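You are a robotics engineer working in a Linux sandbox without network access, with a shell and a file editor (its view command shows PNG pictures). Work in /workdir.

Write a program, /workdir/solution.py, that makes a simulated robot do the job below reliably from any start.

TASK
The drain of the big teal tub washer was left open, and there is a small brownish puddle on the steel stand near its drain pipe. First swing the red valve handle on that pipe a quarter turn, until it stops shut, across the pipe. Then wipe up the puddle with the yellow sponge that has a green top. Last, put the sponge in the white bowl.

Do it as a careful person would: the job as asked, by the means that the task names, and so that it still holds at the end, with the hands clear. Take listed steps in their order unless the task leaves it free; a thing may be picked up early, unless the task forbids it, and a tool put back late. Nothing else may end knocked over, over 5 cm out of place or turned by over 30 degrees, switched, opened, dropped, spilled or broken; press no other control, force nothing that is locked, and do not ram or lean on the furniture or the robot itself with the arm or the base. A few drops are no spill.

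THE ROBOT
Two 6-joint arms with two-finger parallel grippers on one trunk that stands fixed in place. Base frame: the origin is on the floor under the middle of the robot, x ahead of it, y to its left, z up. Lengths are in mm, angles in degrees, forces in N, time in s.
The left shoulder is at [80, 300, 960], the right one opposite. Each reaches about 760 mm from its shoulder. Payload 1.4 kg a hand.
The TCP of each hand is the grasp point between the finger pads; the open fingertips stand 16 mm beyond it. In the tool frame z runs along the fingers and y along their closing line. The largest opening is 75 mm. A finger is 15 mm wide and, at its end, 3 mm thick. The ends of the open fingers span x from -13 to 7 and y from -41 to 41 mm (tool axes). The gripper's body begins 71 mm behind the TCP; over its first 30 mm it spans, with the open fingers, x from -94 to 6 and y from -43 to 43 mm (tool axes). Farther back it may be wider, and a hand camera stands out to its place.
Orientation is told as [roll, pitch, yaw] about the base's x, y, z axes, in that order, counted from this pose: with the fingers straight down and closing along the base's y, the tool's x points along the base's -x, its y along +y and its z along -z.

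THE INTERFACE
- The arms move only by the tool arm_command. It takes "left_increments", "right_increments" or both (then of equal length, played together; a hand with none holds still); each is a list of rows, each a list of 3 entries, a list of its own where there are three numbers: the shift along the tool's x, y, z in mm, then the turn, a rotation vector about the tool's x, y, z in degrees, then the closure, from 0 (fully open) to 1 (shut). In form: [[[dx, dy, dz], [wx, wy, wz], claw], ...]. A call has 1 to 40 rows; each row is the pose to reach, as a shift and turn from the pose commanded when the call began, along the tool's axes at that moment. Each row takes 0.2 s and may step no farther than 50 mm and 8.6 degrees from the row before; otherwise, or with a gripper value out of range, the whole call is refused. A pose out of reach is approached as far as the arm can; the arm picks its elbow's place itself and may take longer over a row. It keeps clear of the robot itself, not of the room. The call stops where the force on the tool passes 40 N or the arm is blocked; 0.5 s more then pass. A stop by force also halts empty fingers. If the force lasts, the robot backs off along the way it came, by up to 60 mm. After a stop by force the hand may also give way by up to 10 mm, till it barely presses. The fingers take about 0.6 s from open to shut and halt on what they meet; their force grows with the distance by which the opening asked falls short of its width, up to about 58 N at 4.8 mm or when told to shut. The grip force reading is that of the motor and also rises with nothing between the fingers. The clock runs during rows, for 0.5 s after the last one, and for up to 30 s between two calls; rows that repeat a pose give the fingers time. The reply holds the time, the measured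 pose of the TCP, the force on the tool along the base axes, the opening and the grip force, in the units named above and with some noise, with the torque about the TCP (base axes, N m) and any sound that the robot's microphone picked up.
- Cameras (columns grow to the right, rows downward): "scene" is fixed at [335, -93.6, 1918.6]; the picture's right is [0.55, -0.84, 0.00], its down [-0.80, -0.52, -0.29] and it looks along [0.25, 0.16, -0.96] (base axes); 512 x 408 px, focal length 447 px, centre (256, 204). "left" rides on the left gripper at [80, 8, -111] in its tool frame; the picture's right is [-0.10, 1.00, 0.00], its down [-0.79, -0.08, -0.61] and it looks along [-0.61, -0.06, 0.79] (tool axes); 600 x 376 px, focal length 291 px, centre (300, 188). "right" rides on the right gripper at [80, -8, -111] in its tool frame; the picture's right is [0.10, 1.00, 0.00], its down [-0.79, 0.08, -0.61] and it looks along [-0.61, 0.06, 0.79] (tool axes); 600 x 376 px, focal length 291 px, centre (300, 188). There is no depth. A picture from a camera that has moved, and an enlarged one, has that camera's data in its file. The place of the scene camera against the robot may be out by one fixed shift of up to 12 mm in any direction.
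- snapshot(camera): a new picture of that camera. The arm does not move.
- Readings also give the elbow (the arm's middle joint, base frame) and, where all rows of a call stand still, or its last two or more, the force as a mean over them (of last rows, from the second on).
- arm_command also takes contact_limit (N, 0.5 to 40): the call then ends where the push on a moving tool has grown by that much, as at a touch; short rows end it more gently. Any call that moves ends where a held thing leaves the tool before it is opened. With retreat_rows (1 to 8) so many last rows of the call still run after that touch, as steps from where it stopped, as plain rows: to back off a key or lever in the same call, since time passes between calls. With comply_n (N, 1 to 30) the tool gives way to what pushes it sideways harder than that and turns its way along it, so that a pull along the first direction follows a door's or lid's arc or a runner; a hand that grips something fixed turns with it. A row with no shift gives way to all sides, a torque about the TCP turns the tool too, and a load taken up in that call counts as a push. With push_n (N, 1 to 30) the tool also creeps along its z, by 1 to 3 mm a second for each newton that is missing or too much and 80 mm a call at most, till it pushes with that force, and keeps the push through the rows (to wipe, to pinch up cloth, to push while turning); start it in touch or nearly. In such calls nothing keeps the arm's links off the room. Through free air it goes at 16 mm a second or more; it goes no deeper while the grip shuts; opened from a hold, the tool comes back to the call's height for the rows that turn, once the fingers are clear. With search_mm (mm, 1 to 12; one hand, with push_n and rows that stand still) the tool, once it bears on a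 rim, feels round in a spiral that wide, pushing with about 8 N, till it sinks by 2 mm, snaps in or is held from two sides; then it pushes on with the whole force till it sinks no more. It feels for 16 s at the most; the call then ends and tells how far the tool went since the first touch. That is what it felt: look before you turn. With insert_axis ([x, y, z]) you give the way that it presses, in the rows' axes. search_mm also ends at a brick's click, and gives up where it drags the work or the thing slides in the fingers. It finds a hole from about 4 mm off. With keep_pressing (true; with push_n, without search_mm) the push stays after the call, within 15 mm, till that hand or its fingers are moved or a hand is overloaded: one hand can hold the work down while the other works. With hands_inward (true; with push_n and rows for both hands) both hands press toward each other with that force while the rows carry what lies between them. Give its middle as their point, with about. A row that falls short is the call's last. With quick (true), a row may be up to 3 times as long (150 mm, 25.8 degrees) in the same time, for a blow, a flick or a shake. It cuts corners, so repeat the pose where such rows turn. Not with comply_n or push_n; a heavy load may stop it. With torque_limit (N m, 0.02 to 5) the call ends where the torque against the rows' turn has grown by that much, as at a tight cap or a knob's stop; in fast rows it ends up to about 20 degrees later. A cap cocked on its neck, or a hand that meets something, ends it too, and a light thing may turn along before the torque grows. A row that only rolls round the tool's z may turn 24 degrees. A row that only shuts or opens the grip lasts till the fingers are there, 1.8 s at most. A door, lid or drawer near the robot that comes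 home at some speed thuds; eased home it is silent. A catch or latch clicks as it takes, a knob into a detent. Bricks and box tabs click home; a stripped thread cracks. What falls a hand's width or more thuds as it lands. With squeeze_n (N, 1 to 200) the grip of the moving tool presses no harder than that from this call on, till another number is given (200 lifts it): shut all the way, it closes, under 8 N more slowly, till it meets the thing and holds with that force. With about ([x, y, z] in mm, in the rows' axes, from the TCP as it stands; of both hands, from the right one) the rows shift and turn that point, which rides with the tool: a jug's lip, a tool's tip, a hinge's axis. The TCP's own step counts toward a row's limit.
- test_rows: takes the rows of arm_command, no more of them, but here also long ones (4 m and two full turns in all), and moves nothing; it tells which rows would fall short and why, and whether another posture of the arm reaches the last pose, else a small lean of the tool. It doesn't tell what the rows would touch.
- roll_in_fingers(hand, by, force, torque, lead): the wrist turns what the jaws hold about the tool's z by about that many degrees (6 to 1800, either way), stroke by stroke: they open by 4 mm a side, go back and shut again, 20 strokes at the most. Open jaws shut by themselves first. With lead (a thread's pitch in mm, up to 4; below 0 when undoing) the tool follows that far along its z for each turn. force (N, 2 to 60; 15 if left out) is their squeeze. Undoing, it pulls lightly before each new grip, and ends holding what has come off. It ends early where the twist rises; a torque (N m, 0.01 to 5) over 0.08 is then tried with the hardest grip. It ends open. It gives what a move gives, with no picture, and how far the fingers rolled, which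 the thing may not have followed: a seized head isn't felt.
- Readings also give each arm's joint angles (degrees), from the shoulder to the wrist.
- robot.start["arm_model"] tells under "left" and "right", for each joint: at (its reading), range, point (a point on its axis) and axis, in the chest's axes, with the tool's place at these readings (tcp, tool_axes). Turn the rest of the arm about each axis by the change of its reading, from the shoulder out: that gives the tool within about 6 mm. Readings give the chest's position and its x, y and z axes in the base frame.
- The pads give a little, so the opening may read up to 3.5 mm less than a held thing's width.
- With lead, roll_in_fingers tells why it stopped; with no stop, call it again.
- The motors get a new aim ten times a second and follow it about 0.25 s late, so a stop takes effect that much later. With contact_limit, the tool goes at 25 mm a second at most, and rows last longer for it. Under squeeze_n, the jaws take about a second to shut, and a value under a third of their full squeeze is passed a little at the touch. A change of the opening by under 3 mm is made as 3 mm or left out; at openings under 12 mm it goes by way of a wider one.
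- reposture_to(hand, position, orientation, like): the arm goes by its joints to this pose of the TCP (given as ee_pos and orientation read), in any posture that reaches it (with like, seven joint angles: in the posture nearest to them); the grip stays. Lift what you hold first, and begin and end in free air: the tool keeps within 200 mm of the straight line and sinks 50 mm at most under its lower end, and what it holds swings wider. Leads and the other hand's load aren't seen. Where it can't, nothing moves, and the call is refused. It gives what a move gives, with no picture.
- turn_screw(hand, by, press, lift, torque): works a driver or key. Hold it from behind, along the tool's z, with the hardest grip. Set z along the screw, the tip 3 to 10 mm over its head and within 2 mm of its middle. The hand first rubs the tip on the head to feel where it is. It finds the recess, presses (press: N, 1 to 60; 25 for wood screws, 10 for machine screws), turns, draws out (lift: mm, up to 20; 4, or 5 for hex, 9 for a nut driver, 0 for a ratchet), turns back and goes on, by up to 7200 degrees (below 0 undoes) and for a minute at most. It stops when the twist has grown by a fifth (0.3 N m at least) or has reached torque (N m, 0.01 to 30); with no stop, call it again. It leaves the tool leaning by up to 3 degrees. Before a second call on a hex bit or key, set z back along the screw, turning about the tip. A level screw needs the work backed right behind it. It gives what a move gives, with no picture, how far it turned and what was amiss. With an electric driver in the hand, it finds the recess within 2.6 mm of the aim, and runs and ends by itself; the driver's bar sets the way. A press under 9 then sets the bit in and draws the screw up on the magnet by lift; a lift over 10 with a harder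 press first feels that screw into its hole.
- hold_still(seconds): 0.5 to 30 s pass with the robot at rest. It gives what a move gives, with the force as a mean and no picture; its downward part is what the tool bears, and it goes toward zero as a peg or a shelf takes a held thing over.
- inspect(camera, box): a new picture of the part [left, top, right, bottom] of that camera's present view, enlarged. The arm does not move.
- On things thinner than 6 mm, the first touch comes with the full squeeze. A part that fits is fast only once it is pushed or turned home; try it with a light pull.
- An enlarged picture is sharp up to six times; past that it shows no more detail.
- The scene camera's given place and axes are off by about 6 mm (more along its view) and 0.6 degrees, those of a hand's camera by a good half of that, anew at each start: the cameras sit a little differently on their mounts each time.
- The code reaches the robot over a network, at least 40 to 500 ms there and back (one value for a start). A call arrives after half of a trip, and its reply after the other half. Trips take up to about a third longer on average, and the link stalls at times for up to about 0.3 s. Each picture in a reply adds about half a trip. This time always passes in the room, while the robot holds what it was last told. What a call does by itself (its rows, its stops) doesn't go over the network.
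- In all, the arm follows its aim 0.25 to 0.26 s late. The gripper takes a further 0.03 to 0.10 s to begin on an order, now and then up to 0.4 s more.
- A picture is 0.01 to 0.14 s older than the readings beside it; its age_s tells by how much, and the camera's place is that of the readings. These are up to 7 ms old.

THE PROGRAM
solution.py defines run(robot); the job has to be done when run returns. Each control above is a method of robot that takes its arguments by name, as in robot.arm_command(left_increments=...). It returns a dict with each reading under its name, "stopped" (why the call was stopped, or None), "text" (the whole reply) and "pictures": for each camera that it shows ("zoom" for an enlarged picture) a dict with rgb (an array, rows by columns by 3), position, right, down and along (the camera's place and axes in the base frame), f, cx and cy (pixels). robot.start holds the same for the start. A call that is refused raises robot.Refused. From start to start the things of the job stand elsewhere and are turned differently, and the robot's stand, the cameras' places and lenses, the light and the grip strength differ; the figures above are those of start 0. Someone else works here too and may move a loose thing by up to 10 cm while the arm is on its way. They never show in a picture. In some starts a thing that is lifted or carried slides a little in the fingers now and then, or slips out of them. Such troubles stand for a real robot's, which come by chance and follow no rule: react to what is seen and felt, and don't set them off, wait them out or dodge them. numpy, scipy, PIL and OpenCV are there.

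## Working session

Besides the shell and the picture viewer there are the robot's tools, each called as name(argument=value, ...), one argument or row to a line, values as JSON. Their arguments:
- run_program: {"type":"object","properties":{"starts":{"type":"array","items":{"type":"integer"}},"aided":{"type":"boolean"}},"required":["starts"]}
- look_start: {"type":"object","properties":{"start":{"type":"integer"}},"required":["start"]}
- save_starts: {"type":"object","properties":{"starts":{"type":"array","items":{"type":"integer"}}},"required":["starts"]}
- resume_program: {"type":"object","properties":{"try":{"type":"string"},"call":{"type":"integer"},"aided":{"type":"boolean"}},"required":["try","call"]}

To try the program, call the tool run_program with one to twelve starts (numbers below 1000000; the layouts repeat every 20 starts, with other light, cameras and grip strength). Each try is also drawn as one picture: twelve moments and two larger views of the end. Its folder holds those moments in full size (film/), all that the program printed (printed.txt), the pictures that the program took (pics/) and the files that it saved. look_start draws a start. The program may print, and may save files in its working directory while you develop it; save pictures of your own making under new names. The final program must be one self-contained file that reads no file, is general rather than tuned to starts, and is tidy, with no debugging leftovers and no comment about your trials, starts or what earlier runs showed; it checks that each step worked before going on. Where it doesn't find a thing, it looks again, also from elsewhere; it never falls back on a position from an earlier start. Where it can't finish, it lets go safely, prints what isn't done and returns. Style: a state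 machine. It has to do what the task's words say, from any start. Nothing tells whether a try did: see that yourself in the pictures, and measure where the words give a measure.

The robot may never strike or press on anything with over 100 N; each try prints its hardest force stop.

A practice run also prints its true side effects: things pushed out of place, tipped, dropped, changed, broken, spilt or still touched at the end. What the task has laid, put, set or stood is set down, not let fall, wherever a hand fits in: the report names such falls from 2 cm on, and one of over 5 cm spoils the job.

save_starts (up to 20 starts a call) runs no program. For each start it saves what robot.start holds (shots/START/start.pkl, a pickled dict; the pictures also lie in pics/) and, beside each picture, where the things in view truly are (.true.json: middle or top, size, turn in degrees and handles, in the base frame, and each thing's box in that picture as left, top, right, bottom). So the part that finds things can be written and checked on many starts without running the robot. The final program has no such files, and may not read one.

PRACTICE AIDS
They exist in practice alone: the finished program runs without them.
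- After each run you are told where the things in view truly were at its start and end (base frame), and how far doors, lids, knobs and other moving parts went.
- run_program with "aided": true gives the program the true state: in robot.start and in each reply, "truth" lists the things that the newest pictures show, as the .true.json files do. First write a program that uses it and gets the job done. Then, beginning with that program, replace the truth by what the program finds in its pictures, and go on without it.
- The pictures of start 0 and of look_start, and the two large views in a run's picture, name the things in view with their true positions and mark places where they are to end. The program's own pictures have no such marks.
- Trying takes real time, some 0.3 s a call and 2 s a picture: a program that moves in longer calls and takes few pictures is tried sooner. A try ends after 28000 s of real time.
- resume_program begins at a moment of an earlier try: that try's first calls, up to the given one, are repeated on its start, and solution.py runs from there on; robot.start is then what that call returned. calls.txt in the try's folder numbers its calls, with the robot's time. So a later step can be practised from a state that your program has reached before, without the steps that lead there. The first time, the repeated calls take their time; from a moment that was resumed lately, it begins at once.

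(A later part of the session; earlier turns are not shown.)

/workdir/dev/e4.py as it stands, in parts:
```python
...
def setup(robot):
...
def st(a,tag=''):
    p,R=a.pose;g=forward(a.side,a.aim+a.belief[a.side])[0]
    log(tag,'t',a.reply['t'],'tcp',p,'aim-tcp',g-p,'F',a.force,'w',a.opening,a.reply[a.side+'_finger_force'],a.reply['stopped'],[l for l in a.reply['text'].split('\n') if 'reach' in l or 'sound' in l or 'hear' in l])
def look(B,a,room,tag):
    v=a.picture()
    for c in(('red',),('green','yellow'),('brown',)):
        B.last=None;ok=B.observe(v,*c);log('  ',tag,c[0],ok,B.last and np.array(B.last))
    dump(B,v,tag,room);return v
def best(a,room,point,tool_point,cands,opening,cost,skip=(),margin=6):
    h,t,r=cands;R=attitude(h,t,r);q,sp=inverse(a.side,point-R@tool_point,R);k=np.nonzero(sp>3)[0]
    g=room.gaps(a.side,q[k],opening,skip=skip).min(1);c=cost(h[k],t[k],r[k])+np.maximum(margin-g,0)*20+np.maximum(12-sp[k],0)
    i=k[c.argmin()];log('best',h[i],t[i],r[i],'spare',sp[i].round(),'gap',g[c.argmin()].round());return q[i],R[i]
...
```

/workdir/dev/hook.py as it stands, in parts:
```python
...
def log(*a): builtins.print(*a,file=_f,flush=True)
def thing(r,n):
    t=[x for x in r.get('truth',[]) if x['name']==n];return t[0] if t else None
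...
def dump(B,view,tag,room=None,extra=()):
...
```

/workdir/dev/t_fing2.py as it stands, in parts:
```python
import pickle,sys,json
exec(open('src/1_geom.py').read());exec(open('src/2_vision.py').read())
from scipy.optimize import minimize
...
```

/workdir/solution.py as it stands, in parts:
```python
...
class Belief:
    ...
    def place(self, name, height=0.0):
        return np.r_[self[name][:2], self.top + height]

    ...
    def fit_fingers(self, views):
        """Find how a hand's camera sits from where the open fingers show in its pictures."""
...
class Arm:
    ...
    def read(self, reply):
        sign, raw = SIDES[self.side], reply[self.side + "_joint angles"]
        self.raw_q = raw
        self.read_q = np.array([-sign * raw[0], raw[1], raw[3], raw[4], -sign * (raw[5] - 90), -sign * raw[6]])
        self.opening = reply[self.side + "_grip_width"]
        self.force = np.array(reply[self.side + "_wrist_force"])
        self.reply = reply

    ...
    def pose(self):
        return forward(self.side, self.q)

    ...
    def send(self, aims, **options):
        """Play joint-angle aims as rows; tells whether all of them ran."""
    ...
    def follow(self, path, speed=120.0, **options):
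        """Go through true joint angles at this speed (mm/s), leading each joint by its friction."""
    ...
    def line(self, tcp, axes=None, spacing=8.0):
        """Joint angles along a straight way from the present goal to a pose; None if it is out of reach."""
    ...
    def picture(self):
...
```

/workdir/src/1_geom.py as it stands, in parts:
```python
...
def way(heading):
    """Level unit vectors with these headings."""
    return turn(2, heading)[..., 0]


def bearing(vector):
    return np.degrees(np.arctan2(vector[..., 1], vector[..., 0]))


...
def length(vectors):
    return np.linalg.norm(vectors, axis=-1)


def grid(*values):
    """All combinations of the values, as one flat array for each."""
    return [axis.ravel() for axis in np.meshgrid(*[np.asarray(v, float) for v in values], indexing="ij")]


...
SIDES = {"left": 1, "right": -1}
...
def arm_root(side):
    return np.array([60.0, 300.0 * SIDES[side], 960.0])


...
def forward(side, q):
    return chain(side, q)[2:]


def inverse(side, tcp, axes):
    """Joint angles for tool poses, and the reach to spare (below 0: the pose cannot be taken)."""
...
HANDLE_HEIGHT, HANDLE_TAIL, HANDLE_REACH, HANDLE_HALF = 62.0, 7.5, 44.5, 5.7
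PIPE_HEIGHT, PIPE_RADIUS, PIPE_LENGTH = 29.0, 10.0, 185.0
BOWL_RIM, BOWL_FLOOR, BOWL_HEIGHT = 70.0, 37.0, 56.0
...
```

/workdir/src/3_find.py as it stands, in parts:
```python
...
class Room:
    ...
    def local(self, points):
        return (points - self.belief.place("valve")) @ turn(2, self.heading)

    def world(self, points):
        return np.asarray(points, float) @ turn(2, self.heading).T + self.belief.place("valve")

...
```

```bash
cd /workdir; cat src/3_find.py src/4_arm.py
```

```text
# ---------------------------------------------------------------- finding the things

def within_reach(points, slack=0.0):
    return np.min([length((points - arm_root(side))[..., :2]) for side in SIDES], 0) < 860 + slack


def footprint(outline):
    """Middle, length, width and heading of the smallest rectangle round points on a level plane."""
    middle, (a, b), angle = cv2.minAreaRect(np.float32(outline[:, :2]))
    return np.array(middle), max(a, b), min(a, b), angle if a >= b else angle + 90


def spot_valve(belief, view):
    """Pivot, handle heading and pipe heading of a red bar that sits on a pipe, or None."""
    camera, best, best_score = belief.camera(view), None, 0.2
    swings = np.arange(0, 360, 1.0)
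    run = np.linspace(-150, -25, 40)
    for outline in view.patches("red", 20):
        flat = camera.at_height(outline, belief.top + HANDLE_HEIGHT)
        middle, long, wide, heading = footprint(flat)
        if not (40 < long < 80 and wide < 30 and within_reach(flat.mean(0))):
            continue
        for handle in (heading, heading + 180):
            pivot = middle - way(handle)[:2] * (HANDLE_REACH - HANDLE_TAIL) / 2
            pipes = swings[abs(wrap(swings - handle - 45)) < 65]
            score = np.zeros(len(pipes))
            for sign in (1, -1):
                flank = np.c_[run, 0 * run + sign * PIPE_RADIUS, 0 * run]
                lines = flank @ np.swapaxes(turn(2, pipes), 1, 2) + np.r_[pivot, belief.top + PIPE_HEIGHT]
                evidence, shown = view.edge_evidence(camera.project(lines))
                score += (evidence * shown).mean(1) / 2
            # Beyond the valve the pipe ends in the washer's dark plinth.
            pipe = pipes[score.argmax()]
            probes = np.array([[[x, y, z] for y in range(-90, 31, 10)] for x, z in ((68, 50), (-60, 0))], float)
            pixels = camera.project(probes @ turn(2, pipe).T + np.r_[pivot, belief.top])
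            plinth, steel = np.median(view.sample(view.rgb.mean(2), pixels), 1)
            if score.max() > best_score and plinth < 0.85 * steel:
                best, best_score = (pivot, handle, pipe), score.max()
    return best


def spot_sponge(belief, room, view):
    """Middle and heading of the green top of the sponge, or None."""
    camera, found = belief.camera(view), []
    for outline in view.patches("green", 60):
        flat = camera.at_height(outline, belief.top + SPONGE[2] - 2)
        middle, long, wide, heading = footprint(flat)
        off = abs(long - SPONGE[0]) + abs(wide - SPONGE[1])
        if off < 45 and room.on_stand(flat.mean(0)) and area_of(flat) > 0.6 * long * wide:
            found.append((off, *middle, heading))
    return np.array(min(found)[1:]) if found else None


def spot_spills(belief, room, view, smallest):
    """Outlines (base frame) of the brownish patches on the stand near the pipe, the largest first."""
    camera, found = belief.camera(view), []
    for outline in view.patches("brown", 6):
        flat = camera.at_height(outline, belief.top)
        x, y, _ = room.local(flat.mean(0))
        if room.on_stand(flat.mean(0)) and 25 < abs(y) and np.hypot(x, y) < 330 and smallest < area_of(flat) < 15000:
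            found.append(flat)
    return sorted(found, key=area_of, reverse=True)


def spot_bowl(belief, room, view, around=None, radius=130.0):
    """Middle of the bowl's rim, found as a circle of the right size and height, or None."""
    camera = belief.camera(view)
    ring = BOWL_RIM * way(np.arange(0, 360, 5.0))

    def best_of(centres, blur):
        evidence, shown = view.edge_evidence(camera.project(centres[:, None] + ring), blur)
        score = (evidence * shown).sum(1) / np.maximum(shown.sum(1), 0.45 * len(ring))
        return centres[score.argmax()], score.max()

    def square(middle, half, step):
        x, y = grid(*[np.arange(-half, half + 0.1, step)] * 2)
        return middle + np.c_[x, y, 0 * x]

    middle = room.world([0, 250, 0]) if around is None else around
    middle = np.r_[middle[:2], belief.top + BOWL_HEIGHT]
    centres = square(middle, 700 if around is None else radius, 4.0 if around is None else 3.0)
    centres = centres[room.on_stand(centres, 25) & within_reach(centres)]
    if not len(centres):
        return None
    blur = max(0.8, 1.5 * camera.focal / camera.depth(middle))
    rough = max((best_of(part, blur) for part in np.array_split(centres, 1 + len(centres) // 8000)),
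                key=lambda result: result[1])[0]
    centre, score = best_of(square(rough, 5, 0.5), blur)
    inside = view.sample(view.rgb, camera.project(centre + 0.8 * ring - 10 * UP))
    inside = np.percentile(inside, 75, axis=0)
    is_white = np.ptp(inside) < 0.25 * inside.max() and inside.mean() > 0.6 * np.median(view.rgb)
    spot_bowl.last = score
    return centre if score > 0.33 and is_white else None


# ---------------------------------------------------------------- what the arms must keep clear of

def box_distance(points, low, high):
    off = np.abs(points - (np.add(low, high) / 2)) - np.subtract(high, low) / 2
    return length(np.maximum(off, 0)) + np.minimum(off.max(-1), 0)


def drum_distance(points, centre, radius, height):
    side, above = length(points[..., :2] - centre[:2]) - radius, points[..., 2] - height
    return np.hypot(np.maximum(side, 0), np.maximum(above, 0)) + np.minimum(np.maximum(side, above), 0)


def rod_distance(points, start, end, radius):
    line = np.subtract(end, start, dtype=float)
    share = np.clip((points - start) @ line / (line @ line), 0, 1)
    return length(points - start - share[..., None] * line) - radius


class Room:
    """The work place in its own frame: origin on the stand under the valve, x along the pipe to the tub."""

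    FRONT, BACK = -160.0, 410.0
    STAND = ([FRONT, -700, -40], [BACK, 1300, 0])
    PLINTH = ([48, -292, 0], [BACK, 52, 50])
    # Keep-out zones: the washer's plinth, the cabinet and its handle, the tablets, the pump, the beakers.
    ZONES = [PLINTH, ([168, 322, 0], [BACK, 528, 290]), ([128, 345, 90], [170, 378, 225]),
             ([150, 213, 0], [BACK, 247, 15]), ([150, 590, 0], [BACK, 1000, 340]), ([-106, 644, 0], [-34, 846, 100])]
    TUB = (np.array([217.0, -120.0]), 155.0, 320.0)

    def __init__(self, belief, heading):
        self.belief, self.heading = belief, heading
        self.bowl = None
        self.sponge_lies = False

    def local(self, points):
        return (points - self.belief.place("valve")) @ turn(2, self.heading)

    def world(self, points):
        return np.asarray(points, float) @ turn(2, self.heading).T + self.belief.place("valve")

    def on_stand(self, points, margin=0.0):
        """Whether these places lie over the free part of the stand's top."""
        flat = self.local(points) * [1, 1, 0]
        free = (flat[..., 0] > self.FRONT + margin) & (flat[..., 0] < self.BACK - margin)
        for low, high in self.ZONES[:2]:
            free &= box_distance(flat + UP, low, high) > margin
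        return free

    def distances(self, points, skip=()):
        """Distance from each point to the nearest obstacle that is not named in skip."""
        local = self.local(points)
        found = [box_distance(local, *zone) for zone in self.ZONES] + [drum_distance(local, *self.TUB)]
        bend = [-PIPE_LENGTH, 0, PIPE_HEIGHT]
        found += [rod_distance(local, bend, end, PIPE_RADIUS) for end in ([50, 0, PIPE_HEIGHT], [-PIPE_LENGTH, 0, -200])]
        found.append(rod_distance(local, [0, 0, PIPE_HEIGHT], [0, 0, HANDLE_HEIGHT - 12], 10))
        if "stand" not in skip:
            found.append(box_distance(local, *self.STAND))
        if "handle" not in skip:
            tip = HANDLE_REACH * way(self.belief["valve"][2] - self.heading)
            found.append(rod_distance(local, HANDLE_HEIGHT * UP, tip + HANDLE_HEIGHT * UP, 7))
        if self.bowl is not None and "bowl" not in skip:
            found.append(bowl_distance(points - np.r_[self.bowl[:2], self.belief.top]))
        if self.sponge_lies and "sponge" not in skip:
            found.append(sponge_distance(points, self.belief.place("sponge"), self.belief["sponge"][2]))
        return np.min(found, 0)

    def gaps(self, side, q, opening, load=None, skip=()):
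        """Clearance of each sphere of the arm."""
        centres, radii = arm_spheres(side, q, opening, load)
        return self.distances(centres, skip) - radii


def sponge_distance(points, foot, heading):
    half = SPONGE / 2
    return box_distance((points - foot) @ turn(2, heading), [-half[0], -half[1], 0], [half[0], half[1], SPONGE[2]])


def bowl_distance(points):
    """Distance to the wall of a bowl that stands at the origin."""
    section = np.stack([length(points[..., :2]), 0 * points[..., 0], points[..., 2]], -1)
    wall = [[0, 0, 3], [BOWL_FLOOR, 0, 4], [56, 0, 24], [BOWL_RIM - 1, 0, BOWL_HEIGHT - 2]]
    return np.min([rod_distance(section, a, b, 2.5) for a, b in zip(wall, wall[1:])], 0)


# ---------------------------------------------------------------- moving an arm

class Arm:
    """One arm. Its methods take and give true joint angles: the readings plus their estimated errors."""

    FRICTION_LAG = np.array([0.15, 0.6, 0.45, 0.3, 0.35, 0.35])

    def __init__(self, robot, side, belief):
        self.robot, self.side, self.belief = robot, side, belief
        self.claw = 0.0
        self.load = None
        self.read(robot.start)
        self.aim = self.read_q.copy()
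        self.lead = np.zeros(6)
        self.aim_known = False

    def read(self, reply):
        sign, raw = SIDES[self.side], reply[self.side + "_joint angles"]
        self.raw_q = raw
        self.read_q = np.array([-sign * raw[0], raw[1], raw[3], raw[4], -sign * (raw[5] - 90), -sign * raw[6]])
        self.opening = reply[self.side + "_grip_width"]
        self.force = np.array(reply[self.side + "_wrist_force"])
        self.reply = reply

    @property
    def q(self):
        return self.read_q + self.belief[self.side]

    @property
    def pose(self):
        return forward(self.side, self.q)

    @property
    def goal(self):
        """Where the arm was last told to be."""
        return self.aim - self.lead + self.belief[self.side]

    def send(self, aims, **options):
        """Play joint-angle aims as rows; tells whether all of them ran."""
        for first in range(0, len(aims), 40):
            tcp, axes = forward(self.side, self.aim)
            part = np.array(aims[first:first + 40])
            rows = [[((p - tcp) @ axes).tolist(), to_rotvec(axes.T @ r).tolist(), self.claw]
                    for p, r in zip(*forward(self.side, part))]
            self.read(self.robot.arm_command(**{self.side + "_increments": rows}, **options))
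            self.aim = part[-1]
            if self.reply["stopped"] or "out of reach" in self.reply["text"]:
                self.aim, self.lead, self.aim_known = self.read_q.copy(), np.zeros(6), False
                return False
        return True

    def follow(self, path, speed=120.0, **options):
        """Go through true joint angles at this speed (mm/s), leading each joint by its friction."""
        aims, here = [], self.aim - self.lead
        for goal in np.atleast_2d(path) - self.belief[self.side]:
            line = here + (goal - here) * np.linspace(0, 1, 21)[:, None]
            tcp, axes = forward(self.side, line)
            shift = length(np.diff(tcp, axis=0)).max() * 20
            swing = length(to_rotvec(axes[1:] @ np.swapaxes(axes[:-1], 1, 2))).max() * 20
            count = int(max(1, np.ceil(shift / (0.2 * speed)), np.ceil(swing / min(6.0, speed / 12))))
            step = (goal - here) / count
            for k in range(1, count + 1):
                self.lead = np.clip(self.lead + step, -self.FRICTION_LAG, self.FRICTION_LAG)
                aims.append(here + k * step + self.lead)
                aims[-1][2] = max(aims[-1][2], JOINT_RANGE[2, 0] + 3)
            here = goal
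        return self.send(aims, **options)

    def settle(self, goal, tolerance=1.5):
        """Correct the aim until the readings say that the tool is where it should be."""
        for _ in range(4):
            if length(forward(self.side, goal)[0] - self.pose[0]) < tolerance:
                break
            change = np.clip(0.8 * (goal - self.q), -1.5, 1.5)
            self.lead = self.lead + change
            if not self.send([self.aim + change]):
                break

    def renew_aim(self):
        """After a stop the robot's own aim is not known: give it a new one, in free air."""
        if not self.aim_known:
            tcp, axes = forward(self.side, self.read_q)
            angles = Rotation.from_matrix(axes @ attitude(0, 0).T).as_euler("xyz", degrees=True)
            aim = self.read_q.copy()
            try:
                self.read(self.robot.reposture_to(hand=self.side, position=tcp.tolist(), orientation=angles.tolist(),
                                                  like=self.raw_q))
            except self.robot.Refused:
                return
            self.aim, self.lead, self.aim_known = aim, np.zeros(6), True

    def grip(self, opening, **options):
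        self.claw = float(np.clip(1 - opening / WIDEST, 0, 1))
        self.send([self.aim] * 3, **options)

    def line(self, tcp, axes=None, spacing=8.0):
        """Joint angles along a straight way from the present goal to a pose; None if it is out of reach."""
        start, start_axes = forward(self.side, self.goal)
        swing = np.zeros(3) if axes is None else to_rotvec(start_axes.T @ axes)
        count = int(max(1, np.ceil(length(tcp - start) / spacing), np.ceil(length(swing) / 3)))
        share = np.arange(1, count + 1)[:, None] / count
        q, spare = inverse(self.side, start + share * (tcp - start), start_axes @ from_rotvec(share * swing))
        return q if spare.min() > -1 else None

    def picture(self):
        view = View(self.robot.snapshot(camera=self.side)["pictures"][self.side], self.side)
        view.q, view.opening = self.read_q.copy(), self.opening
        camera = self.belief.camera(view, in_tool_frame=True)
        for sign in (1, -1):
            outer, inner, slanted = finger_edges(self.opening, sign)
            view.hide(camera.project(np.vstack([outer[:2], slanted[:2]])), 5)
            view.hide(camera.project(np.vstack([outer[1:], inner[1:], slanted[1:]])), 6)
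        view.hide(camera.project(np.array([[x, y, z] for x in (7, -92) for y in (-66, 66) for z in (-46, -80)])), 6)
        self.belief.loosen(self.side, Belief.JOINT_PLAY)
        return view
```

```bash
cd /workdir; cat dev/hook.py dev/e4.py
```

```text
import builtins,pickle,json,time
np.set_printoptions(suppress=True,linewidth=220,precision=1)
_f=open('log.txt','w')
def log(*a): builtins.print(*a,file=_f,flush=True)
def thing(r,n):
    t=[x for x in r.get('truth',[]) if x['name']==n];return t[0] if t else None
_n=[0]
def dump(B,view,tag,room=None,extra=()):
    o=cv2.resize(np.uint8(np.clip(view.rgb[:,:,::-1],0,255)),None,fx=2,fy=2,interpolation=cv2.INTER_CUBIC);cam=B.camera(view)
    def poly(P,c,closed=True): cv2.polylines(o,[np.int32((cam.project(np.array(P,float))+.5)*2*8)],closed,c,1,cv2.LINE_AA,3)
    for col in B.shapes:
        P=B.corners(col)
        if cam.depth(P).min()>20:
            if col=='brown':poly(P,(255,255,0))
            else:
                for h in np.split(P,2):poly(h,(255,255,0))
    if room is not None:
        if room.bowl is not None and cam.depth(room.bowl)>90: poly(room.bowl+BOWL_RIM*way(np.arange(0,360,10)),(255,0,255))
        lo,hi=room.PLINTH
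        for P in ([[lo[0],-100,hi[2]],[lo[0],hi[1],hi[2]],[200,hi[1],hi[2]]],[[lo[0],-100,0],[lo[0],hi[1],0]],[[-40,0,38],[48,0,38]]):
            if cam.depth(room.world(P)).min()>20:poly(room.world(P),(0,255,0),False)
    for P in extra: poly(P,(0,0,255))
    cs,_=cv2.findContours(cv2.resize(view.hidden,None,fx=2,fy=2),cv2.RETR_LIST,cv2.CHAIN_APPROX_SIMPLE);cv2.drawContours(o,cs,-1,(0,160,255),1)
    _n[0]+=1;cv2.imwrite('d%02d_%s.jpg'%(_n[0],tag),o)
def zoomed(robot,B,scene,P,half=45):
    u=B.camera(scene).project(P);w=np.array([half,half*408/512]);u=np.clip(u,w,np.array([512,408])-w)
    return View(robot.inspect(camera='scene',box=[int(v) for v in np.r_[u-w,u+w]])['pictures']['zoom'],'scene',scene.gain)
def setup(robot):
    B=Belief();A={s:Arm(robot,s,B) for s in SIDES}
    for s,a in A.items():
        p,R=a.pose;a.follow(a.line(np.r_[p[:2],max(p[2],975)],R@turn(1,-10)));a.renew_aim();a.follow([np.clip(a.q[0]+25*SIDES[s],-70,70),-30,125,40,0,0],200)
    sc=View(robot.snapshot(camera='scene')['pictures']['scene'],'scene')
    piv,h,pipe=spot_valve(B,sc);B.restart('valve',[*piv,h]);room=Room(B,pipe);log('valve',piv,h,pipe)
    z=zoomed(robot,B,sc,B.place('valve',60));log(B.observe(z,'red'),B.last,B['valve']);dump(B,z,'valve',room)
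    B.restart('sponge',spot_sponge(B,room,sc));z=zoomed(robot,B,sc,B.place('sponge',30));log(B.observe(z,'green','yellow'),B.last,B['sponge']);dump(B,z,'sp',room);room.sponge_lies=True
    sp=spot_spills(B,room,sc,300)[0];z=zoomed(robot,B,sc,sp.mean(0));sp=spot_spills(B,room,z,300)[0]
    B.restart('puddle',sp.mean(0)[:2]);B.shapes['brown']=(sp-sp.mean(0))[::8];log(B.observe(z,'brown'),B.last,B['puddle'],area_of(sp))
    room.bowl=spot_bowl(B,room,sc);log('bowl',room.bowl,spot_bowl.last);dump(B,sc,'scene',room)
    return B,A,room,sc
def st(a,tag=''):
    p,R=a.pose;g=forward(a.side,a.aim+a.belief[a.side])[0]
    log(tag,'t',a.reply['t'],'tcp',p,'aim-tcp',g-p,'F',a.force,'w',a.opening,a.reply[a.side+'_finger_force'],a.reply['stopped'],[l for l in a.reply['text'].split('\n') if 'reach' in l or 'sound' in l or 'hear' in l])
def look(B,a,room,tag):
    v=a.picture()
    for c in(('red',),('green','yellow'),('brown',)):
        B.last=None;ok=B.observe(v,*c);log('  ',tag,c[0],ok,B.last and np.array(B.last))
    dump(B,v,tag,room);return v
def best(a,room,point,tool_point,cands,opening,cost,skip=(),margin=6):
    h,t,r=cands;R=attitude(h,t,r);q,sp=inverse(a.side,point-R@tool_point,R);k=np.nonzero(sp>3)[0]
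    g=room.gaps(a.side,q[k],opening,skip=skip).min(1);c=cost(h[k],t[k],r[k])+np.maximum(margin-g,0)*20+np.maximum(12-sp[k],0)
    i=k[c.argmin()];log('best',h[i],t[i],r[i],'spare',sp[i].round(),'gap',g[c.argmin()].round());return q[i],R[i]
def run(robot):
    B,A,room,sc=setup(robot)
    T=thing(robot.start,'washer drain valve');side=min(SIDES,key=lambda s:length((B.place('valve')-arm_root(s))[:2]));a=A[side]
    b=bearing(B.place('valve')-arm_root(side));vs=[]
    for off,roll in(([-170,-30,170],-20),([-130,40,130],20),([-60,15,100],0)):
        q,R=best(a,room,room.world(off),np.zeros(3),grid(b+np.arange(-20,21,5),np.arange(10,70,4),[roll]),75,lambda h,t,r:t+abs(h-b),margin=20)
        a.follow(q,150);vs.append(look(B,a,room,'look'))
        if len(vs)==2: log('fingers',B.fit_fingers(vs),B.last,B[side+' mount'])
    log('valve',B['valve'],B.top,T['pivot'],B[side],np.sqrt(np.diag(B.cov))[B.part['valve']])
    q,R=best(a,room,room.world([36,26,52]),FINGERTIP,grid(room.heading+np.arange(-50,30,5),np.arange(10,75,2),np.arange(-40,41,10)),0,lambda h,t,r:t+.4*(h-room.heading)+.2*abs(r),skip=('handle',))
    a.grip(0);p=forward(side,q)[0];a.follow(inverse(side,p+[0,0,25]-12*way(b),R)[0],80);look(B,a,room,'pre')
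    def to(off,sp=40):
        path=a.line(room.world(off)-R@FINGERTIP,R)
        if path is None: log('unreachable');return
        a.follow(path,sp);v=thing(robot.inspect(camera='scene',box=[0,0,512,408]),'washer drain valve');st(a,str(off)+' tip '+str(room.local(a.pose[0]+a.pose[1]@FINGERTIP))+' ang '+str(v and v['now']));return path[-1]
    g=to([36,26,52]);a.settle(g);st(a,'settled');look(B,a,room,'at')
    for off in([36,12,52],[36,2,52],[36,-8,52],[35,-20,50],[33,-34,46],[24,-40,44],[14,-40,44],[4,-40,44],[-4,-40,44]): to(off)
    dump(B,a.picture(),'end',room)
    to([20,-40,60]);to([0,-40,100],100);dump(B,a.picture(),'end',room)
```

View /workdir/start0/pics/000_scene.png

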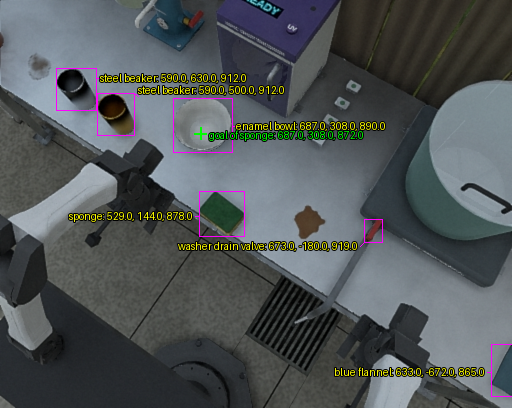

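```bash
cd /workdir; ls runs/005_start0 runs/005_start0/film; cat runs/005_start0/log.txt; head -c 2500 shots/0/pics/000_scene.true.json; cat dev/mont.py
```

```text
runs/005_start0:
calls.txt
d01_valve.jpg
d02_sp.jpg
d03_scene.jpg
d04_look.jpg
d05_look.jpg
d06_look.jpg
d07_pre.jpg
d08_at.jpg
d09_end.jpg
d10_end.jpg
film
film.png
log.txt
pics
printed.txt
solution.py

runs/005_start0/film:
00_0s.png
01_6s.png
02_12s.png
03_13s.png
04_19s.png
05_26s.png
06_26s.png
07_31s.png
08_37s.png
09_42s.png
10_48s.png
11_48s.png
valve [ 664.6 -186.6] 359.14410400390625 0.0
True (np.float64(0.6022209561999102), np.float64(5.427571296595871)) [ 680.7 -192.6  359.7]
True (np.float64(0.857928627396537), np.float64(23.22400673746031)) [551.1 124.8  85.2]
True (np.float64(0.037720553058528485), np.float64(0.0013036985159942905)) [651.3 -58.9] 3708.931149026437
bowl [704.5 286.5 923.7] 0.4995928407286861
best 9.69176627094152 22.0 -20.0 spare 20.0 gap 110.0
   look red True [0.2 4.4]
   look green True [0.6 0.4]
   look brown True [0.6 1.1]
best 9.69176627094152 26.0 20.0 spare 24.0 gap 69.0
   look red True [0.3 0.8]
   look green False None
   look brown True [0.3 3.9]
fingers True (np.float64(0.22986661132026143), np.float64(0.29976665135483405)) [-1.4  0.7  1.1 -0.1 -0.1 -0.1]
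best 9.69176627094152 34.0 0.0 spare 22.0 gap 46.0
   look red True [0.4 8.1]
   look green False None
   look brown True [0.3 0.6]
valve [ 657.2 -182.5  359.5] 862.5943226092561 [660.0, -180.0, 901.0] [-0.6  0.3  0.1  0.7 -0.1  4.9] [3.4 4.9 0.4]
best -20.0 52.0 10.0 spare 12.0 gap 9.0
   pre red True [1.2 3.4]
   pre green False None
   pre brown False None
[36, 26, 52] tip [37.7 26.8 54. ] ang 90.0 t 27.6 tcp [ 686.5 -154.1  925.5] aim-tcp [ 0.2 -0.3 -4.4] F [-12.5  -6.1  -1.8] w 0.0 44.9 None []
settled t 31.4 tcp [ 685.3 -154.6  921. ] aim-tcp [ 0.2  1.  11.2] F [9.6 4.1 0.8] w 0.0 44.6 None []
   at red False [3.9 8.4]
   at green False None
   at brown False None
[36, 12, 52] tip [35.3 12.5 45.5] ang 90.0 t 32.8 tcp [ 684.3 -168.4  917.1] aim-tcp [ 0.7 -1.4 10.2] F [9.5 3.2 0.6] w 0.0 44.5 None []
[36, 2, 52] tip [35.4 11.3 45.6] ang 90.0 t 34.1 tcp [ 684.3 -169.9  917.2] aim-tcp [ 0.7 -9.9 10.1] F [9.1 4.8 0.8] w 0.0 44.6 None []
[36, -8, 52] tip [35.1 10.4 45.2] ang 90.0 t 35.5 tcp [ 684.  -171.2  916.8] aim-tcp [  0.9 -18.6  10.5] F [ 6.3  5.2 -0.1] w 0.0 44.3 None []
[35, -20, 50] tip [35.  10.8 46.3] ang 90.0 t 36.8 tcp [ 683.7 -171.2  917.9] aim-tcp [  0.2 -30.6   7.4] F [8.2 7.7 0. ] w 0.0 44.1 None []
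[33, -34, 46] tip [35.2  9.3 46.4] ang 89.9 t 38.1 tcp [ 683.7 -173.2  917.9] aim-tcp [ -1.8 -42.6   3.4] F [11.7  9.4  0.2] w 0.0 43.9 None []
[24, -40, 44] tip [35.1  9.8 46.9] ang 89.9 t 39.5 tcp [ 683.2 -173.1  918. ] aim-tcp [-10.5 -48.7   1.1] F [11.8  9.1 -0.9] w 0.0 43.9 None []
[14, -40, 44] tip [28.   9.1 51.4] ang 89.9 t 40.8 tcp [ 675.9 -173.8  922.3] aim-tcp [-13.5 -46.   -3.2] F [11.5  8.4 -1.2] w 0.0 43.4 None []
[4, -40, 44] tip [20.5  8.1 54.1] ang 89.9 t 42.1 tcp [ 668.3 -174.8  925. ] aim-tcp [-16.  -44.6  -5.8] F [12.   8.  -0.6] w 0.0 44.1 None []
[-4, -40, 44] tip [13.2  7.9 57.1] ang 89.9 t 43.5 tcp [ 660.9 -175.   927.9] aim-tcp [-16.6 -44.7  -8.7] F [ 4.5  5.6 -2.2] w 0.0 44.4 None []
[20, -40, 60] tip [12.9  6.3 56.6] ang 89.8 t 45.5 tcp [ 661.8 -176.4  928.4] aim-tcp [  7.6 -45.4  -0.9] F [-10.6   3.6  -1. ] w 0.0 43.8 None []
[0, -40, 100] tip [  0.3 -34.9  98.8] ang 89.8 t 47.7 tcp [ 649.2 -216.1  970.3] aim-tcp [-3.  -4.   3.3] F [ 2.4  0.4 -1. ] w 0.0 44.0 None []
{"time_s": 0.0, "things": [{"name": "washer drain valve", "centre": [673.0, -180.0, 919.0], "handles": [[688.0, -180.0, 924.0]], "moves": "turns", "axis": [0.0, 0.0, 1.0], "pivot": [660.0, -180.0, 901.0], "now": 90.0, "shut_open": [0.0, 90.0], "box": [364, 219, 382, 242]}, {"name": "sponge", "centre": [529.0, 144.0, 878.0], "corners": [[555.0, 97.0, 865.0], [563.0, 186.0, 879.0], [503.0, 191.0, 865.0], [495.0, 102.0, 865.0]], "top_z": 894.0, "box": [199, 191, 244, 236]}, {"name": "enamel bowl", "centre": [687.0, 308.0, 890.0], "size": [144.0, 140.0, 56.0], "yaw": -119.0, "tilt": 0, "foot_top_z": [862.0, 918.0], "box": [173, 98, 232, 152]}, {"name": "steel beaker", "centre": [590.0, 500.0, 912.0], "size": [68.0, 66.0, 100.0], "yaw": -180.0, "tilt": 0, "foot_top_z": [862.0, 962.0],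 "box": [97, 93, 134, 135]}, {"name": "steel beaker", "centre": [590.0, 630.0, 912.0], "size": [68.0, 66.0, 100.0], "yaw": -90.0, "tilt": 0, "foot_top_z": [862.0, 962.0], "box": [56, 68, 96, 110]}, {"name": "blue flannel", "centre": [633.0, -672.0, 865.0], "corners": [[726.0, -772.0, 865.0], [731.0, -575.0, 865.0], [533.0, -568.0, 865.0], [527.0, -765.0, 865.0]], "top_z": 866.0, "own_corners": [[533.0, -568.0, 865.0], [527.0, -765.0, 865.0], [726.0, -772.0, 865.0], [731.0, -575.0, 865.0]], "lies_open": 1.0, "box": [491, 344, 512, 396]}]}import sys,cv2,numpy as np,os
out=sys.argv[1];cols=int(sys.argv[2]);W=int(sys.argv[3]);fs=sys.argv[4:]
ims=[]
for f in fs:
    im=cv2.imread(f);h=int(im.shape[0]*W/im.shape[1]);im=cv2.resize(im,(W,h),interpolation=cv2.INTER_CUBIC if W>im.shape[1] else cv2.INTER_AREA)
    cv2.putText(im,os.path.basename(f)[:-4],(4,14),0,.45,(0,255,255),1);ims.append(im)
rows=[]
for i in range(0,len(ims),cols):
    r=ims[i:i+cols];H=max(x.shape[0] for x in r)
    r=[np.pad(x,((0,H-x.shape[0]),(0,0),(0,0))) for x in r]+[np.zeros((H,W,3),np.uint8)]*(cols-len(r))
    rows.append(np.hstack(r))
cv2.imwrite(out,np.vstack(rows))
```

```bash
cd /workdir; python dev/mont.py /tmp/m.png 2 700 runs/005_start0/d06_look.jpg runs/005_start0/d07_pre.jpg runs/005_start0/d08_at.jpg runs/005_start0/d09_end.jpg; cat runs/005_start7/log.txt | tail -14
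```

```text
   at red True [0.4 1.6]
   at green False None
   at brown False None
[36, 12, 52] tip [36.8 22.7 50.4] ang 90.0 t 30.4 tcp [ 640.1 -160.9  926.9] aim-tcp [ -0.9 -10.9   5.1] F [11.2  6.1  2.4] w 0.0 31.8 None []
[36, 2, 52] tip [36.7 22.  50.5] ang 90.0 t 31.4 tcp [ 640.  -161.8  927. ] aim-tcp [ -0.9 -20.    5. ] F [8.9 6.9 0.2] w 0.0 31.2 None []
[36, -8, 52] tip [36.1 22.3 50.5] ang 90.0 t 32.5 tcp [ 639.5 -162.   927. ] aim-tcp [ -0.6 -29.8   4.9] F [9.8 8.3 2.5] w 0.0 31.8 None []
[35, -20, 50] tip [35.7 21.8 51. ] ang 89.9 t 33.5 tcp [ 638.9 -162.9  927.5] aim-tcp [ -1.3 -40.9   2.4] F [8.3 9.4 1.4] w 0.0 31.2 None []
[33, -34, 46] tip [36. 21. 52.] ang 89.9 t 34.6 tcp [ 638.9 -164.3  928.4] aim-tcp [ -3.7 -53.5  -2.5] F [ 9.5 11.6  1.8] w 0.0 31.7 None []
[24, -40, 44] tip [35.4 21.6 52.5] ang 89.9 t 35.6 tcp [ 638.  -163.9  928.7] aim-tcp [-11.9 -59.6  -4.9] F [14.5 12.9  0.5] w 0.0 30.9 None []
[14, -40, 44] tip [30.7 18.1 56.8] ang 89.9 t 36.7 tcp [ 633.  -167.3  932.7] aim-tcp [-17.1 -54.1  -8.9] F [12.5  9.9  1.2] w 0.0 31.3 None []
[4, -40, 44] tip [24.5 14.2 63. ] ang 89.9 t 37.7 tcp [ 626.4 -171.   938.8] aim-tcp [-20.5 -50.  -14.9] F [11.7  9.9  1.2] w 0.0 31.0 None []
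[-4, -40, 44] tip [19.5 11.9 65. ] ang 89.8 t 38.8 tcp [ 621.2 -173.1  940.6] aim-tcp [-23.2 -47.9 -16.8] F [ 8.2  8.5 -0.4] w 0.0 31.5 None []
[20, -40, 60] tip [19.2 11.  65.4] ang 89.8 t 40.3 tcp [ 622.1 -173.9  941.9] aim-tcp [  0.5 -49.6  -9. ] F [-14.2   4.3  -2.3] w 0.0 31.7 None []
[0, -40, 100] tip [ -0.  -35.9 101.7] ang 89.8 t 42.2 tcp [ 602.4 -218.7  978.3] aim-tcp [ 0.1 -2.2  6.1] F [-1.2 -0.3 -2. ] w 0.0 31.8 None []
```

View /tmp/m.png

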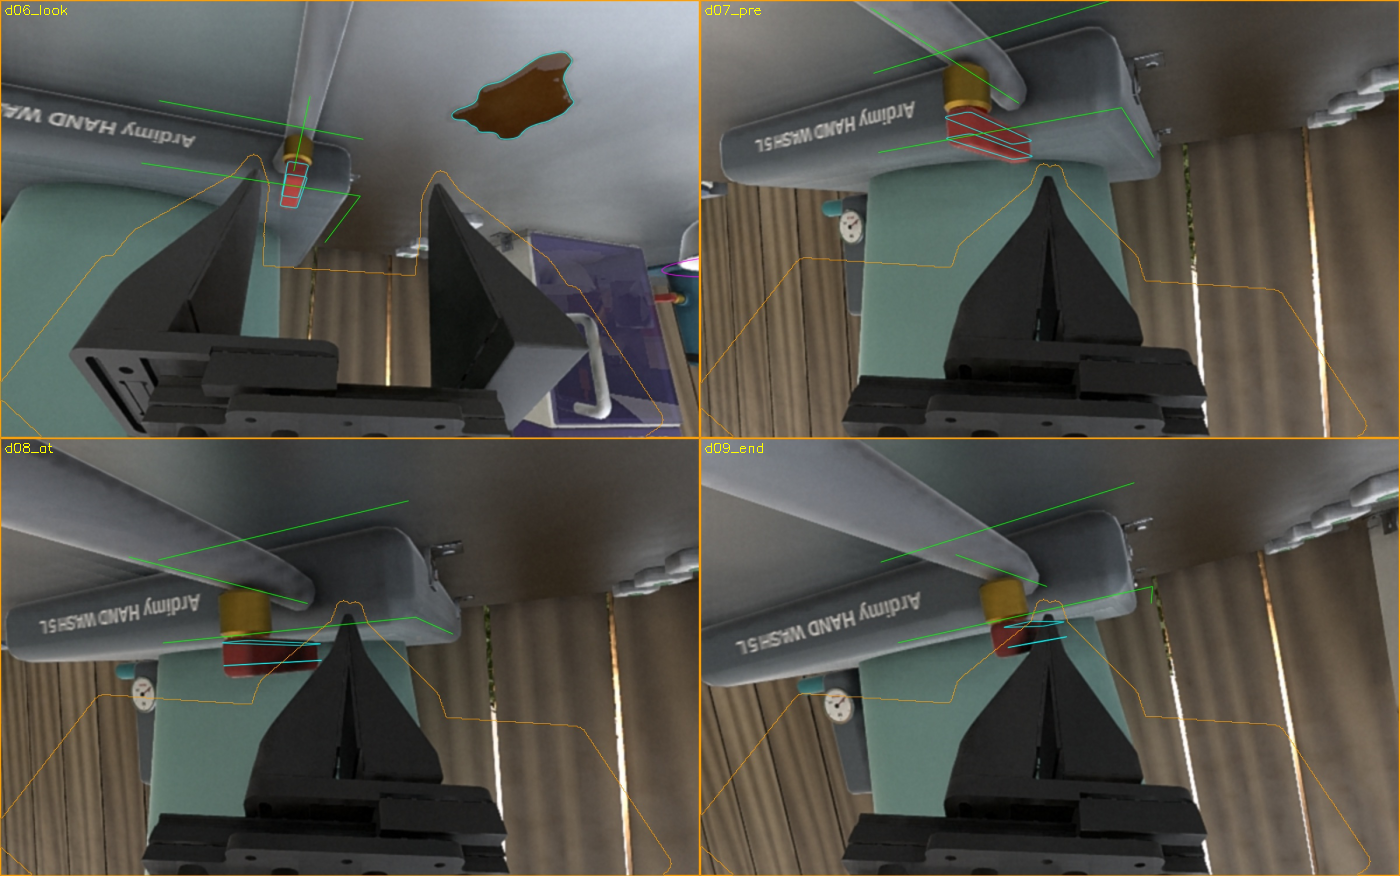

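```bash
cd /workdir; python - <<'E'
import re
s=open('src/3_find.py').read()
s=s.replace("PLINTH = ([48, -292, 0], [BACK, 52, 50])","PLINTH = ([52, -292, 0], [BACK, 50, 62])")
open('src/3_find.py','w').write(s)
s=open('src/1_geom.py').read()
s=s.replace("PIPE_HEIGHT, PIPE_RADIUS, PIPE_LENGTH = 29.0, 10.0, 185.0","PIPE_HEIGHT, PIPE_RADIUS, PIPE_LENGTH = 32.0, 10.0, 185.0")
open('src/1_geom.py','w').write(s)
e=open('dev/e4.py').read()
head=e[:e.index('def run(robot):')]
open('dev/common.py','w').write(head)
E
cat > dev/e5.py <<'E'
KP=np.array([80,80,80,10,10,10.])
def jac(side,q,pt):
    f=lambda q:(lambda p,R:p+R@pt)(*forward(side,q))
    return np.array([(f(q+d)-f(q-d))/np.radians(.02)/1000 for d in .01*np.eye(6)]).T
def run(robot):
    B,A,room,sc=setup(robot)
    T=thing(robot.start,'washer drain valve');side=min(SIDES,key=lambda s:length((B.place('valve')-arm_root(s))[:2]));a=A[side]
    b=bearing(B.place('valve')-arm_root(side));vs=[]
    for off,roll in(([-170,-30,170],-20),([-130,40,130],20),([-60,15,100],0)):
        q,R=best(a,room,room.world(off),np.zeros(3),grid(b+np.arange(-20,21,5),np.arange(10,70,4),[roll]),75,lambda h,t,r:t+abs(h-b),margin=20)
        a.follow(q,150);vs.append(look(B,a,room,'look'))
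        if len(vs)==2: log('fingers',B.fit_fingers(vs),B.last,B[side+' mount'])
    log('valve',B['valve'],B.top,T['pivot'],B[side],np.sqrt(np.diag(B.cov))[B.part['valve']])
    PAD=np.array([1,37.5,8.])
    q,R=best(a,room,room.world([36,18,58]),PAD,grid(room.heading+np.arange(-30,-4,5),np.arange(10,75,2),[0]),75,lambda h,t,r:t+.2*(h-room.heading),skip=('handle',),margin=4)
    p=forward(side,q)[0];a.follow(inverse(side,p+[0,0,25]-12*way(b),R)[0],80);look(B,a,room,'pre')
    a.follow(a.line(p,R),40);look(B,a,room,'at')
    qd=inverse(side,room.world([36,5.5,58])-R@PAD,R)[0]
    a.follow(qd,20);st(a,'touch');data=[]
    n=way(room.heading-90);J=jac(side,qd,PAD);bias=a.aim-(qd-B[side])
    for f in range(2,41,2):
        aim=qd-B[side]+bias+np.degrees(J.T@(f*n)/KP)
        ok=a.send([a.aim+(aim-a.aim)*k/3 for k in (1,2,3,3,3)])
        v=thing(a.reply,'washer drain valve');p,Rn=a.pose
        log(f,'pad',room.local(p+Rn@PAD),'dq',a.q-qd,'aim-q',a.aim-a.read_q,'F',a.force,a.reply[side+'_wrist_torque'],v and v['now'],a.reply['stopped'])
        data.append((side,a.read_q,a.aim,a.force,a.reply[side+'_wrist_torque']))
        if not ok or (v and v['now']<75) or room.local(p+Rn@PAD)[1]<-8:break
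    pickle.dump(data,open('data.pkl','wb'))
    log(thing(robot.inspect(camera='scene',box=[0,0,512,408]),'washer drain valve'))
    dump(B,a.picture(),'end',room)
    if a.aim_known:
        a.send([a.aim+(a.read_q-a.aim)*k/16 for k in range(1,17)]);a.lead=np.zeros(6)
        a.follow(a.line(a.pose[0]+[-10,0,50]),40)
E
cat > dev/b.sh <<'E'
#!/bin/bash
cd /workdir; cat src/1*.py src/2*.py src/3*.py src/4*.py dev/hook.py dev/common.py dev/$1.py > solution.py; python -c "import ast;ast.parse(open('solution.py').read())"
E
chmod +x dev/b.sh; dev/b.sh e5
```

```text
(no output)
```

run_program(
  starts=[0,7],
  aided=true,
)

```text
start 0: the program ran to its end; ended at 46 s after 32 calls; force stops 0; side effects: sponge was laid on the spill, not wiped over it; picture: runs/006_start0/film.png
truly, at the start (base frame, mm): washer drain valve middle [673.0, -180.0, 919.0], turned to 90.0 degrees (shut 0.0, open 90.0); sponge middle [529.0, 144.0, 878.0]; enamel bowl middle [687.0, 308.0, 890.0], turned -119.0 degrees; steel beaker middle [590.0, 500.0, 912.0], turned -180.0 degrees; steel beaker middle [590.0, 630.0, 912.0], turned -90.0 degrees; blue flannel middle [633.0, -672.0, 865.0], its own corners [[533.0, -568.0, 865.0], [527.0, -765.0, 865.0], [726.0, -772.0, 865.0], [731.0, -575.0, 865.0]], 100% lying open
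truly, at the end (base frame, mm): washer drain valve middle [672.0, -184.0, 919.0], turned to 70.2 degrees (shut 0.0, open 90.0); sponge middle [529.0, 144.0, 878.0]; enamel bowl middle [687.0, 308.0, 890.0], turned -119.0 degrees; washer lid middle [877.0, -300.0, 1139.0], turned to -0.0 degrees (shut 0.0, open 92.0); steel beaker middle [590.0, 500.0, 912.0], turned -180.0 degrees; washing tablet middle [830.0, 50.0, 869.0], turned -90.0 degrees; washing tablet middle [890.0, 50.0, 869.0], turned -90.0 degrees; steel beaker middle [590.0, 630.0, 912.0], turned -90.0 degrees; washer crank middle [880.0, -531.0, 955.0], turned to 0.0 degrees (shut 0.0, open 360.0); washing tablet middle [950.0, 50.0, 869.0], turned -90.0 degrees; washing tablet middle [1010.0, 50.0, 869.0], turned -90.0 degrees
truly, parts that move: washer drain valve turns from 0 (shut) to 90 (open) degrees: 90 at the start, 70.2 to 90 on the way, 70.2 at the end; steriliser door turns from 0 (shut) to 105 (open) degrees: 0 at the start, 0 to 0 on the way, 0 at the end; washer lid turns from 0 (shut) to 92 (open) degrees: -0 at the start, -0 to -0 on the way, -0 at the end; washer crank turns from 0 (shut) to 360 (open) degrees: 0 at the start, 0 to 0 on the way, 0 at the end

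start 7: the program ran to its end; ended at 41 s after 32 calls; force stops 0; side effects: sponge was laid on the spill, not wiped over it; picture: runs/006_start7/film.png
truly, at the start (base frame, mm): washer drain valve middle [623.0, -180.0, 919.0], turned to 90.0 degrees (shut 0.0, open 90.0); sponge middle [643.0, 79.0, 878.0]; enamel bowl middle [645.0, 278.0, 890.0], turned 86.0 degrees; steel beaker middle [540.0, 500.0, 912.0], turned -180.0 degrees; steriliser door middle [784.0, 245.0, 987.0], turned to 0.0 degrees (shut 0.0, open 105.0); blue flannel middle [583.0, -672.0, 865.0], its own corners [[483.0, -568.0, 865.0], [477.0, -765.0, 865.0], [676.0, -772.0, 865.0], [681.0, -575.0, 865.0]], 100% lying open
truly, at the end (base frame, mm): washer drain valve middle [622.0, -185.0, 919.0], turned to 67.6 degrees (shut 0.0, open 90.0); sponge middle [643.0, 79.0, 878.0]; enamel bowl middle [645.0, 278.0, 890.0], turned 86.0 degrees; steel beaker middle [540.0, 500.0, 912.0], turned -180.0 degrees; washer lid middle [827.0, -300.0, 1139.0], turned to -0.0 degrees (shut 0.0, open 92.0); washing tablet middle [780.0, 50.0, 869.0], turned -90.0 degrees; washing tablet middle [840.0, 50.0, 869.0], turned -90.0 degrees; washer crank middle [830.0, -531.0, 955.0], turned to 0.0 degrees (shut 0.0, open 360.0); washing tablet middle [900.0, 50.0, 869.0], turned -90.0 degrees; washing tablet middle [960.0, 50.0, 869.0], turned -90.0 degrees
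truly, parts that move: washer drain valve turns from 0 (shut) to 90 (open) degrees: 90 at the start, 67.6 to 90 on the way, 67.6 at the end; steriliser door turns from 0 (shut) to 105 (open) degrees: 0 at the start, 0 to 0 on the way, 0 at the end; washer lid turns from 0 (shut) to 92 (open) degrees: -0 at the start, -0 to -0 on the way, -0 at the end; washer crank turns from 0 (shut) to 360 (open) degrees: 0 at the start, 0 to 0 on the way, 0 at the end
```

```bash
cd /workdir; tail -n +14 runs/006_start0/log.txt; tail -n +22 runs/006_start7/log.txt;  python dev/mont.py /tmp/m.png 2 700 runs/006_start0/d08*.jpg runs/006_start0/d09*.jpg runs/006_start7/d08*.jpg runs/006_start7/d09*.jpg
```

```text
fingers True (np.float64(0.27819507285117595), np.float64(0.3554394521627975)) [-1.4  0.2  0.8 -0.1  0.  -0. ]
best 10.313112767267636 34.0 0.0 spare 21.0 gap 46.0
   look red True [0.3 4.8]
   look green False None
   look brown True [0.3 0.3]
valve [ 660.2 -177.8  360. ] 860.1040808329914 [660.0, -180.0, 901.0] [-0.1  0.3  0.4  0.5 -0.2  5.3] [3.2 4.7 0.4]
best -20.0 48.0 0.0 spare 11.0 gap 7.0
   pre red True [0.4 1.7]
   pre green False None
   pre brown False None
   at red True [0.9 2.6]
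   at green False None
   at brown False None
touch t 27.6 tcp [ 676.6 -200.   919. ] aim-tcp [-1.1 -5.5  8.5] F [15.8  4.6  0.9] w 75.0 0.1 None []
2 pad [36.2  8.7 54. ] dq [ 0.1  0.1  0.8 -1.  -0.5 -0.1] aim-q [-1.2 -0.7 -0.3  1.3  2.4 -0.6] F [-4.8  1.6 -4.5] [-0.09, -0.05, -0.05] 90.0 None
4 pad [36.6  6.1 53.7] dq [-0.1 -0.1  1.3 -1.4 -0.4 -0.2] aim-q [-1.9 -0.4 -0.7  2.2  4.4 -0.9] F [ 3.1  5.7 -1.5] [-0.03, -0.07, 0.02] 89.9 None
6 pad [36.2  5.9 54.2] dq [-0.1 -0.   0.9 -1.  -0.4 -0.5] aim-q [-2.8 -0.5 -0.3  2.4  6.4 -1. ] F [-1.4  6.  -2.7] [-0.11, 0.07, -0.04] 89.9 None
8 pad [36.8  4.5 54.5] dq [-0.2 -0.   0.9 -1.1 -0.3 -0.6] aim-q [-3.6 -0.5 -0.2  3.   8.4 -1.3] F [4.3 9.3 0.2] [0.0, 0.05, 0.17] 89.8 None
10 pad [36.7  3.  53.9] dq [-0.3  0.3  0.3 -0.5 -0.2 -0.6] aim-q [-4.4 -0.8  0.5  3.  10.3 -1.6] F [-2.9  7.9 -2.8] [-0.1, 0.1, 0.14] 89.7 None
12 pad [36.5  0.3 53.1] dq [-0.5  0.2  0.6 -0.6 -0.1 -0.7] aim-q [-5.1 -0.7  0.2  3.6 12.3 -1.9] F [-3.4  9.7 -2.8] [0.02, -0.02, 0.21] 88.2 None
14 pad [ 36.  -13.3  53.3] dq [-1.2 -0.   0.7 -0.   1.5 -1.2] aim-q [-5.3 -0.5  0.2  3.6 12.7 -1.8] F [ 6.4 13.2  0.5] [0.21, -0.11, 0.36] 70.8 None
{'name': 'washer drain valve', 'centre': [672.0, -184.0, 919.0], 'handles': [[686.0, -189.0, 924.0]], 'moves': 'turns', 'axis': [0.0, 0.0, 1.0], 'pivot': [660.0, -180.0, 901.0], 'now': 70.8, 'shut_open': [0.0, 90.0]}
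   pre green False None
   pre brown False None
   at red True [0.6 1.7]
   at green False None
   at brown False None
touch t 24.2 tcp [ 629.4 -203.2  919.3] aim-tcp [-0.8 -5.2 10.5] F [5.4 3.4 1.4] w 75.0 0.1 None []
2 pad [36.7  8.7 51.5] dq [ 0.2  0.2  1.2 -1.5 -0.4 -0.1] aim-q [-1.1 -0.8 -0.7  1.9  2.3 -0.7] F [ 6.8  5.3 -1.2] [-0.05, -0.01, -0.02] 90.0 None
4 pad [36.5  7.2 51.8] dq [ 0.1  0.1  1.3 -1.5 -0.3 -0.4] aim-q [-1.9 -0.6 -0.7  2.6  4.3 -0.7] F [ 2.7  4.5 -1.8] [-0.16, 0.02, -0.03] 89.9 None
6 pad [36.7  6.8 51.2] dq [ 0.1  0.3  1.  -1.3 -0.2 -0.5] aim-q [-2.7 -0.8 -0.3  3.1  6.2 -1. ] F [ 3.1  6.9 -2.3] [-0.18, 0.11, 0.04] 89.9 None
8 pad [36.7  5.4 51.6] dq [-0.   0.2  1.1 -1.3 -0.1 -0.5] aim-q [-3.4 -0.7 -0.4  3.7  8.1 -1.4] F [-4.5  7.1 -3.9] [-0.17, 0.08, 0.06] 89.8 None
10 pad [37.  4. 52.] dq [-0.1  0.2  1.  -1.2  0.  -0.6] aim-q [-4.2 -0.7 -0.2  4.3 10.1 -1.6] F [ 3.7 10.5 -1.7] [-0.14, 0.11, 0.11] 89.8 None
12 pad [37.2  2.6 51.5] dq [-0.2  0.2  1.1 -1.3  0.1 -0.8] aim-q [-4.9 -0.7 -0.2  5.1 12.  -1.8] F [ 5.3 13.2 -2. ] [0.09, -0.04, 0.27] 88.2 None
14 pad [ 36.1 -14.4  50.8] dq [-1.2  0.3  0.6  0.3  1.9 -0.9] aim-q [-4.7 -0.8  0.4  4.2 12.2 -2.1] F [-6.   9.7 -5.1] [-0.01, 0.02, 0.18] 67.8 None
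{'name': 'washer drain valve', 'centre': [622.0, -185.0, 919.0], 'handles': [[636.0, -191.0, 924.0]], 'moves': 'turns', 'axis': [0.0, 0.0, 1.0], 'pivot': [610.0, -180.0, 901.0], 'now': 67.8, 'shut_open': [0.0, 90.0]}
```

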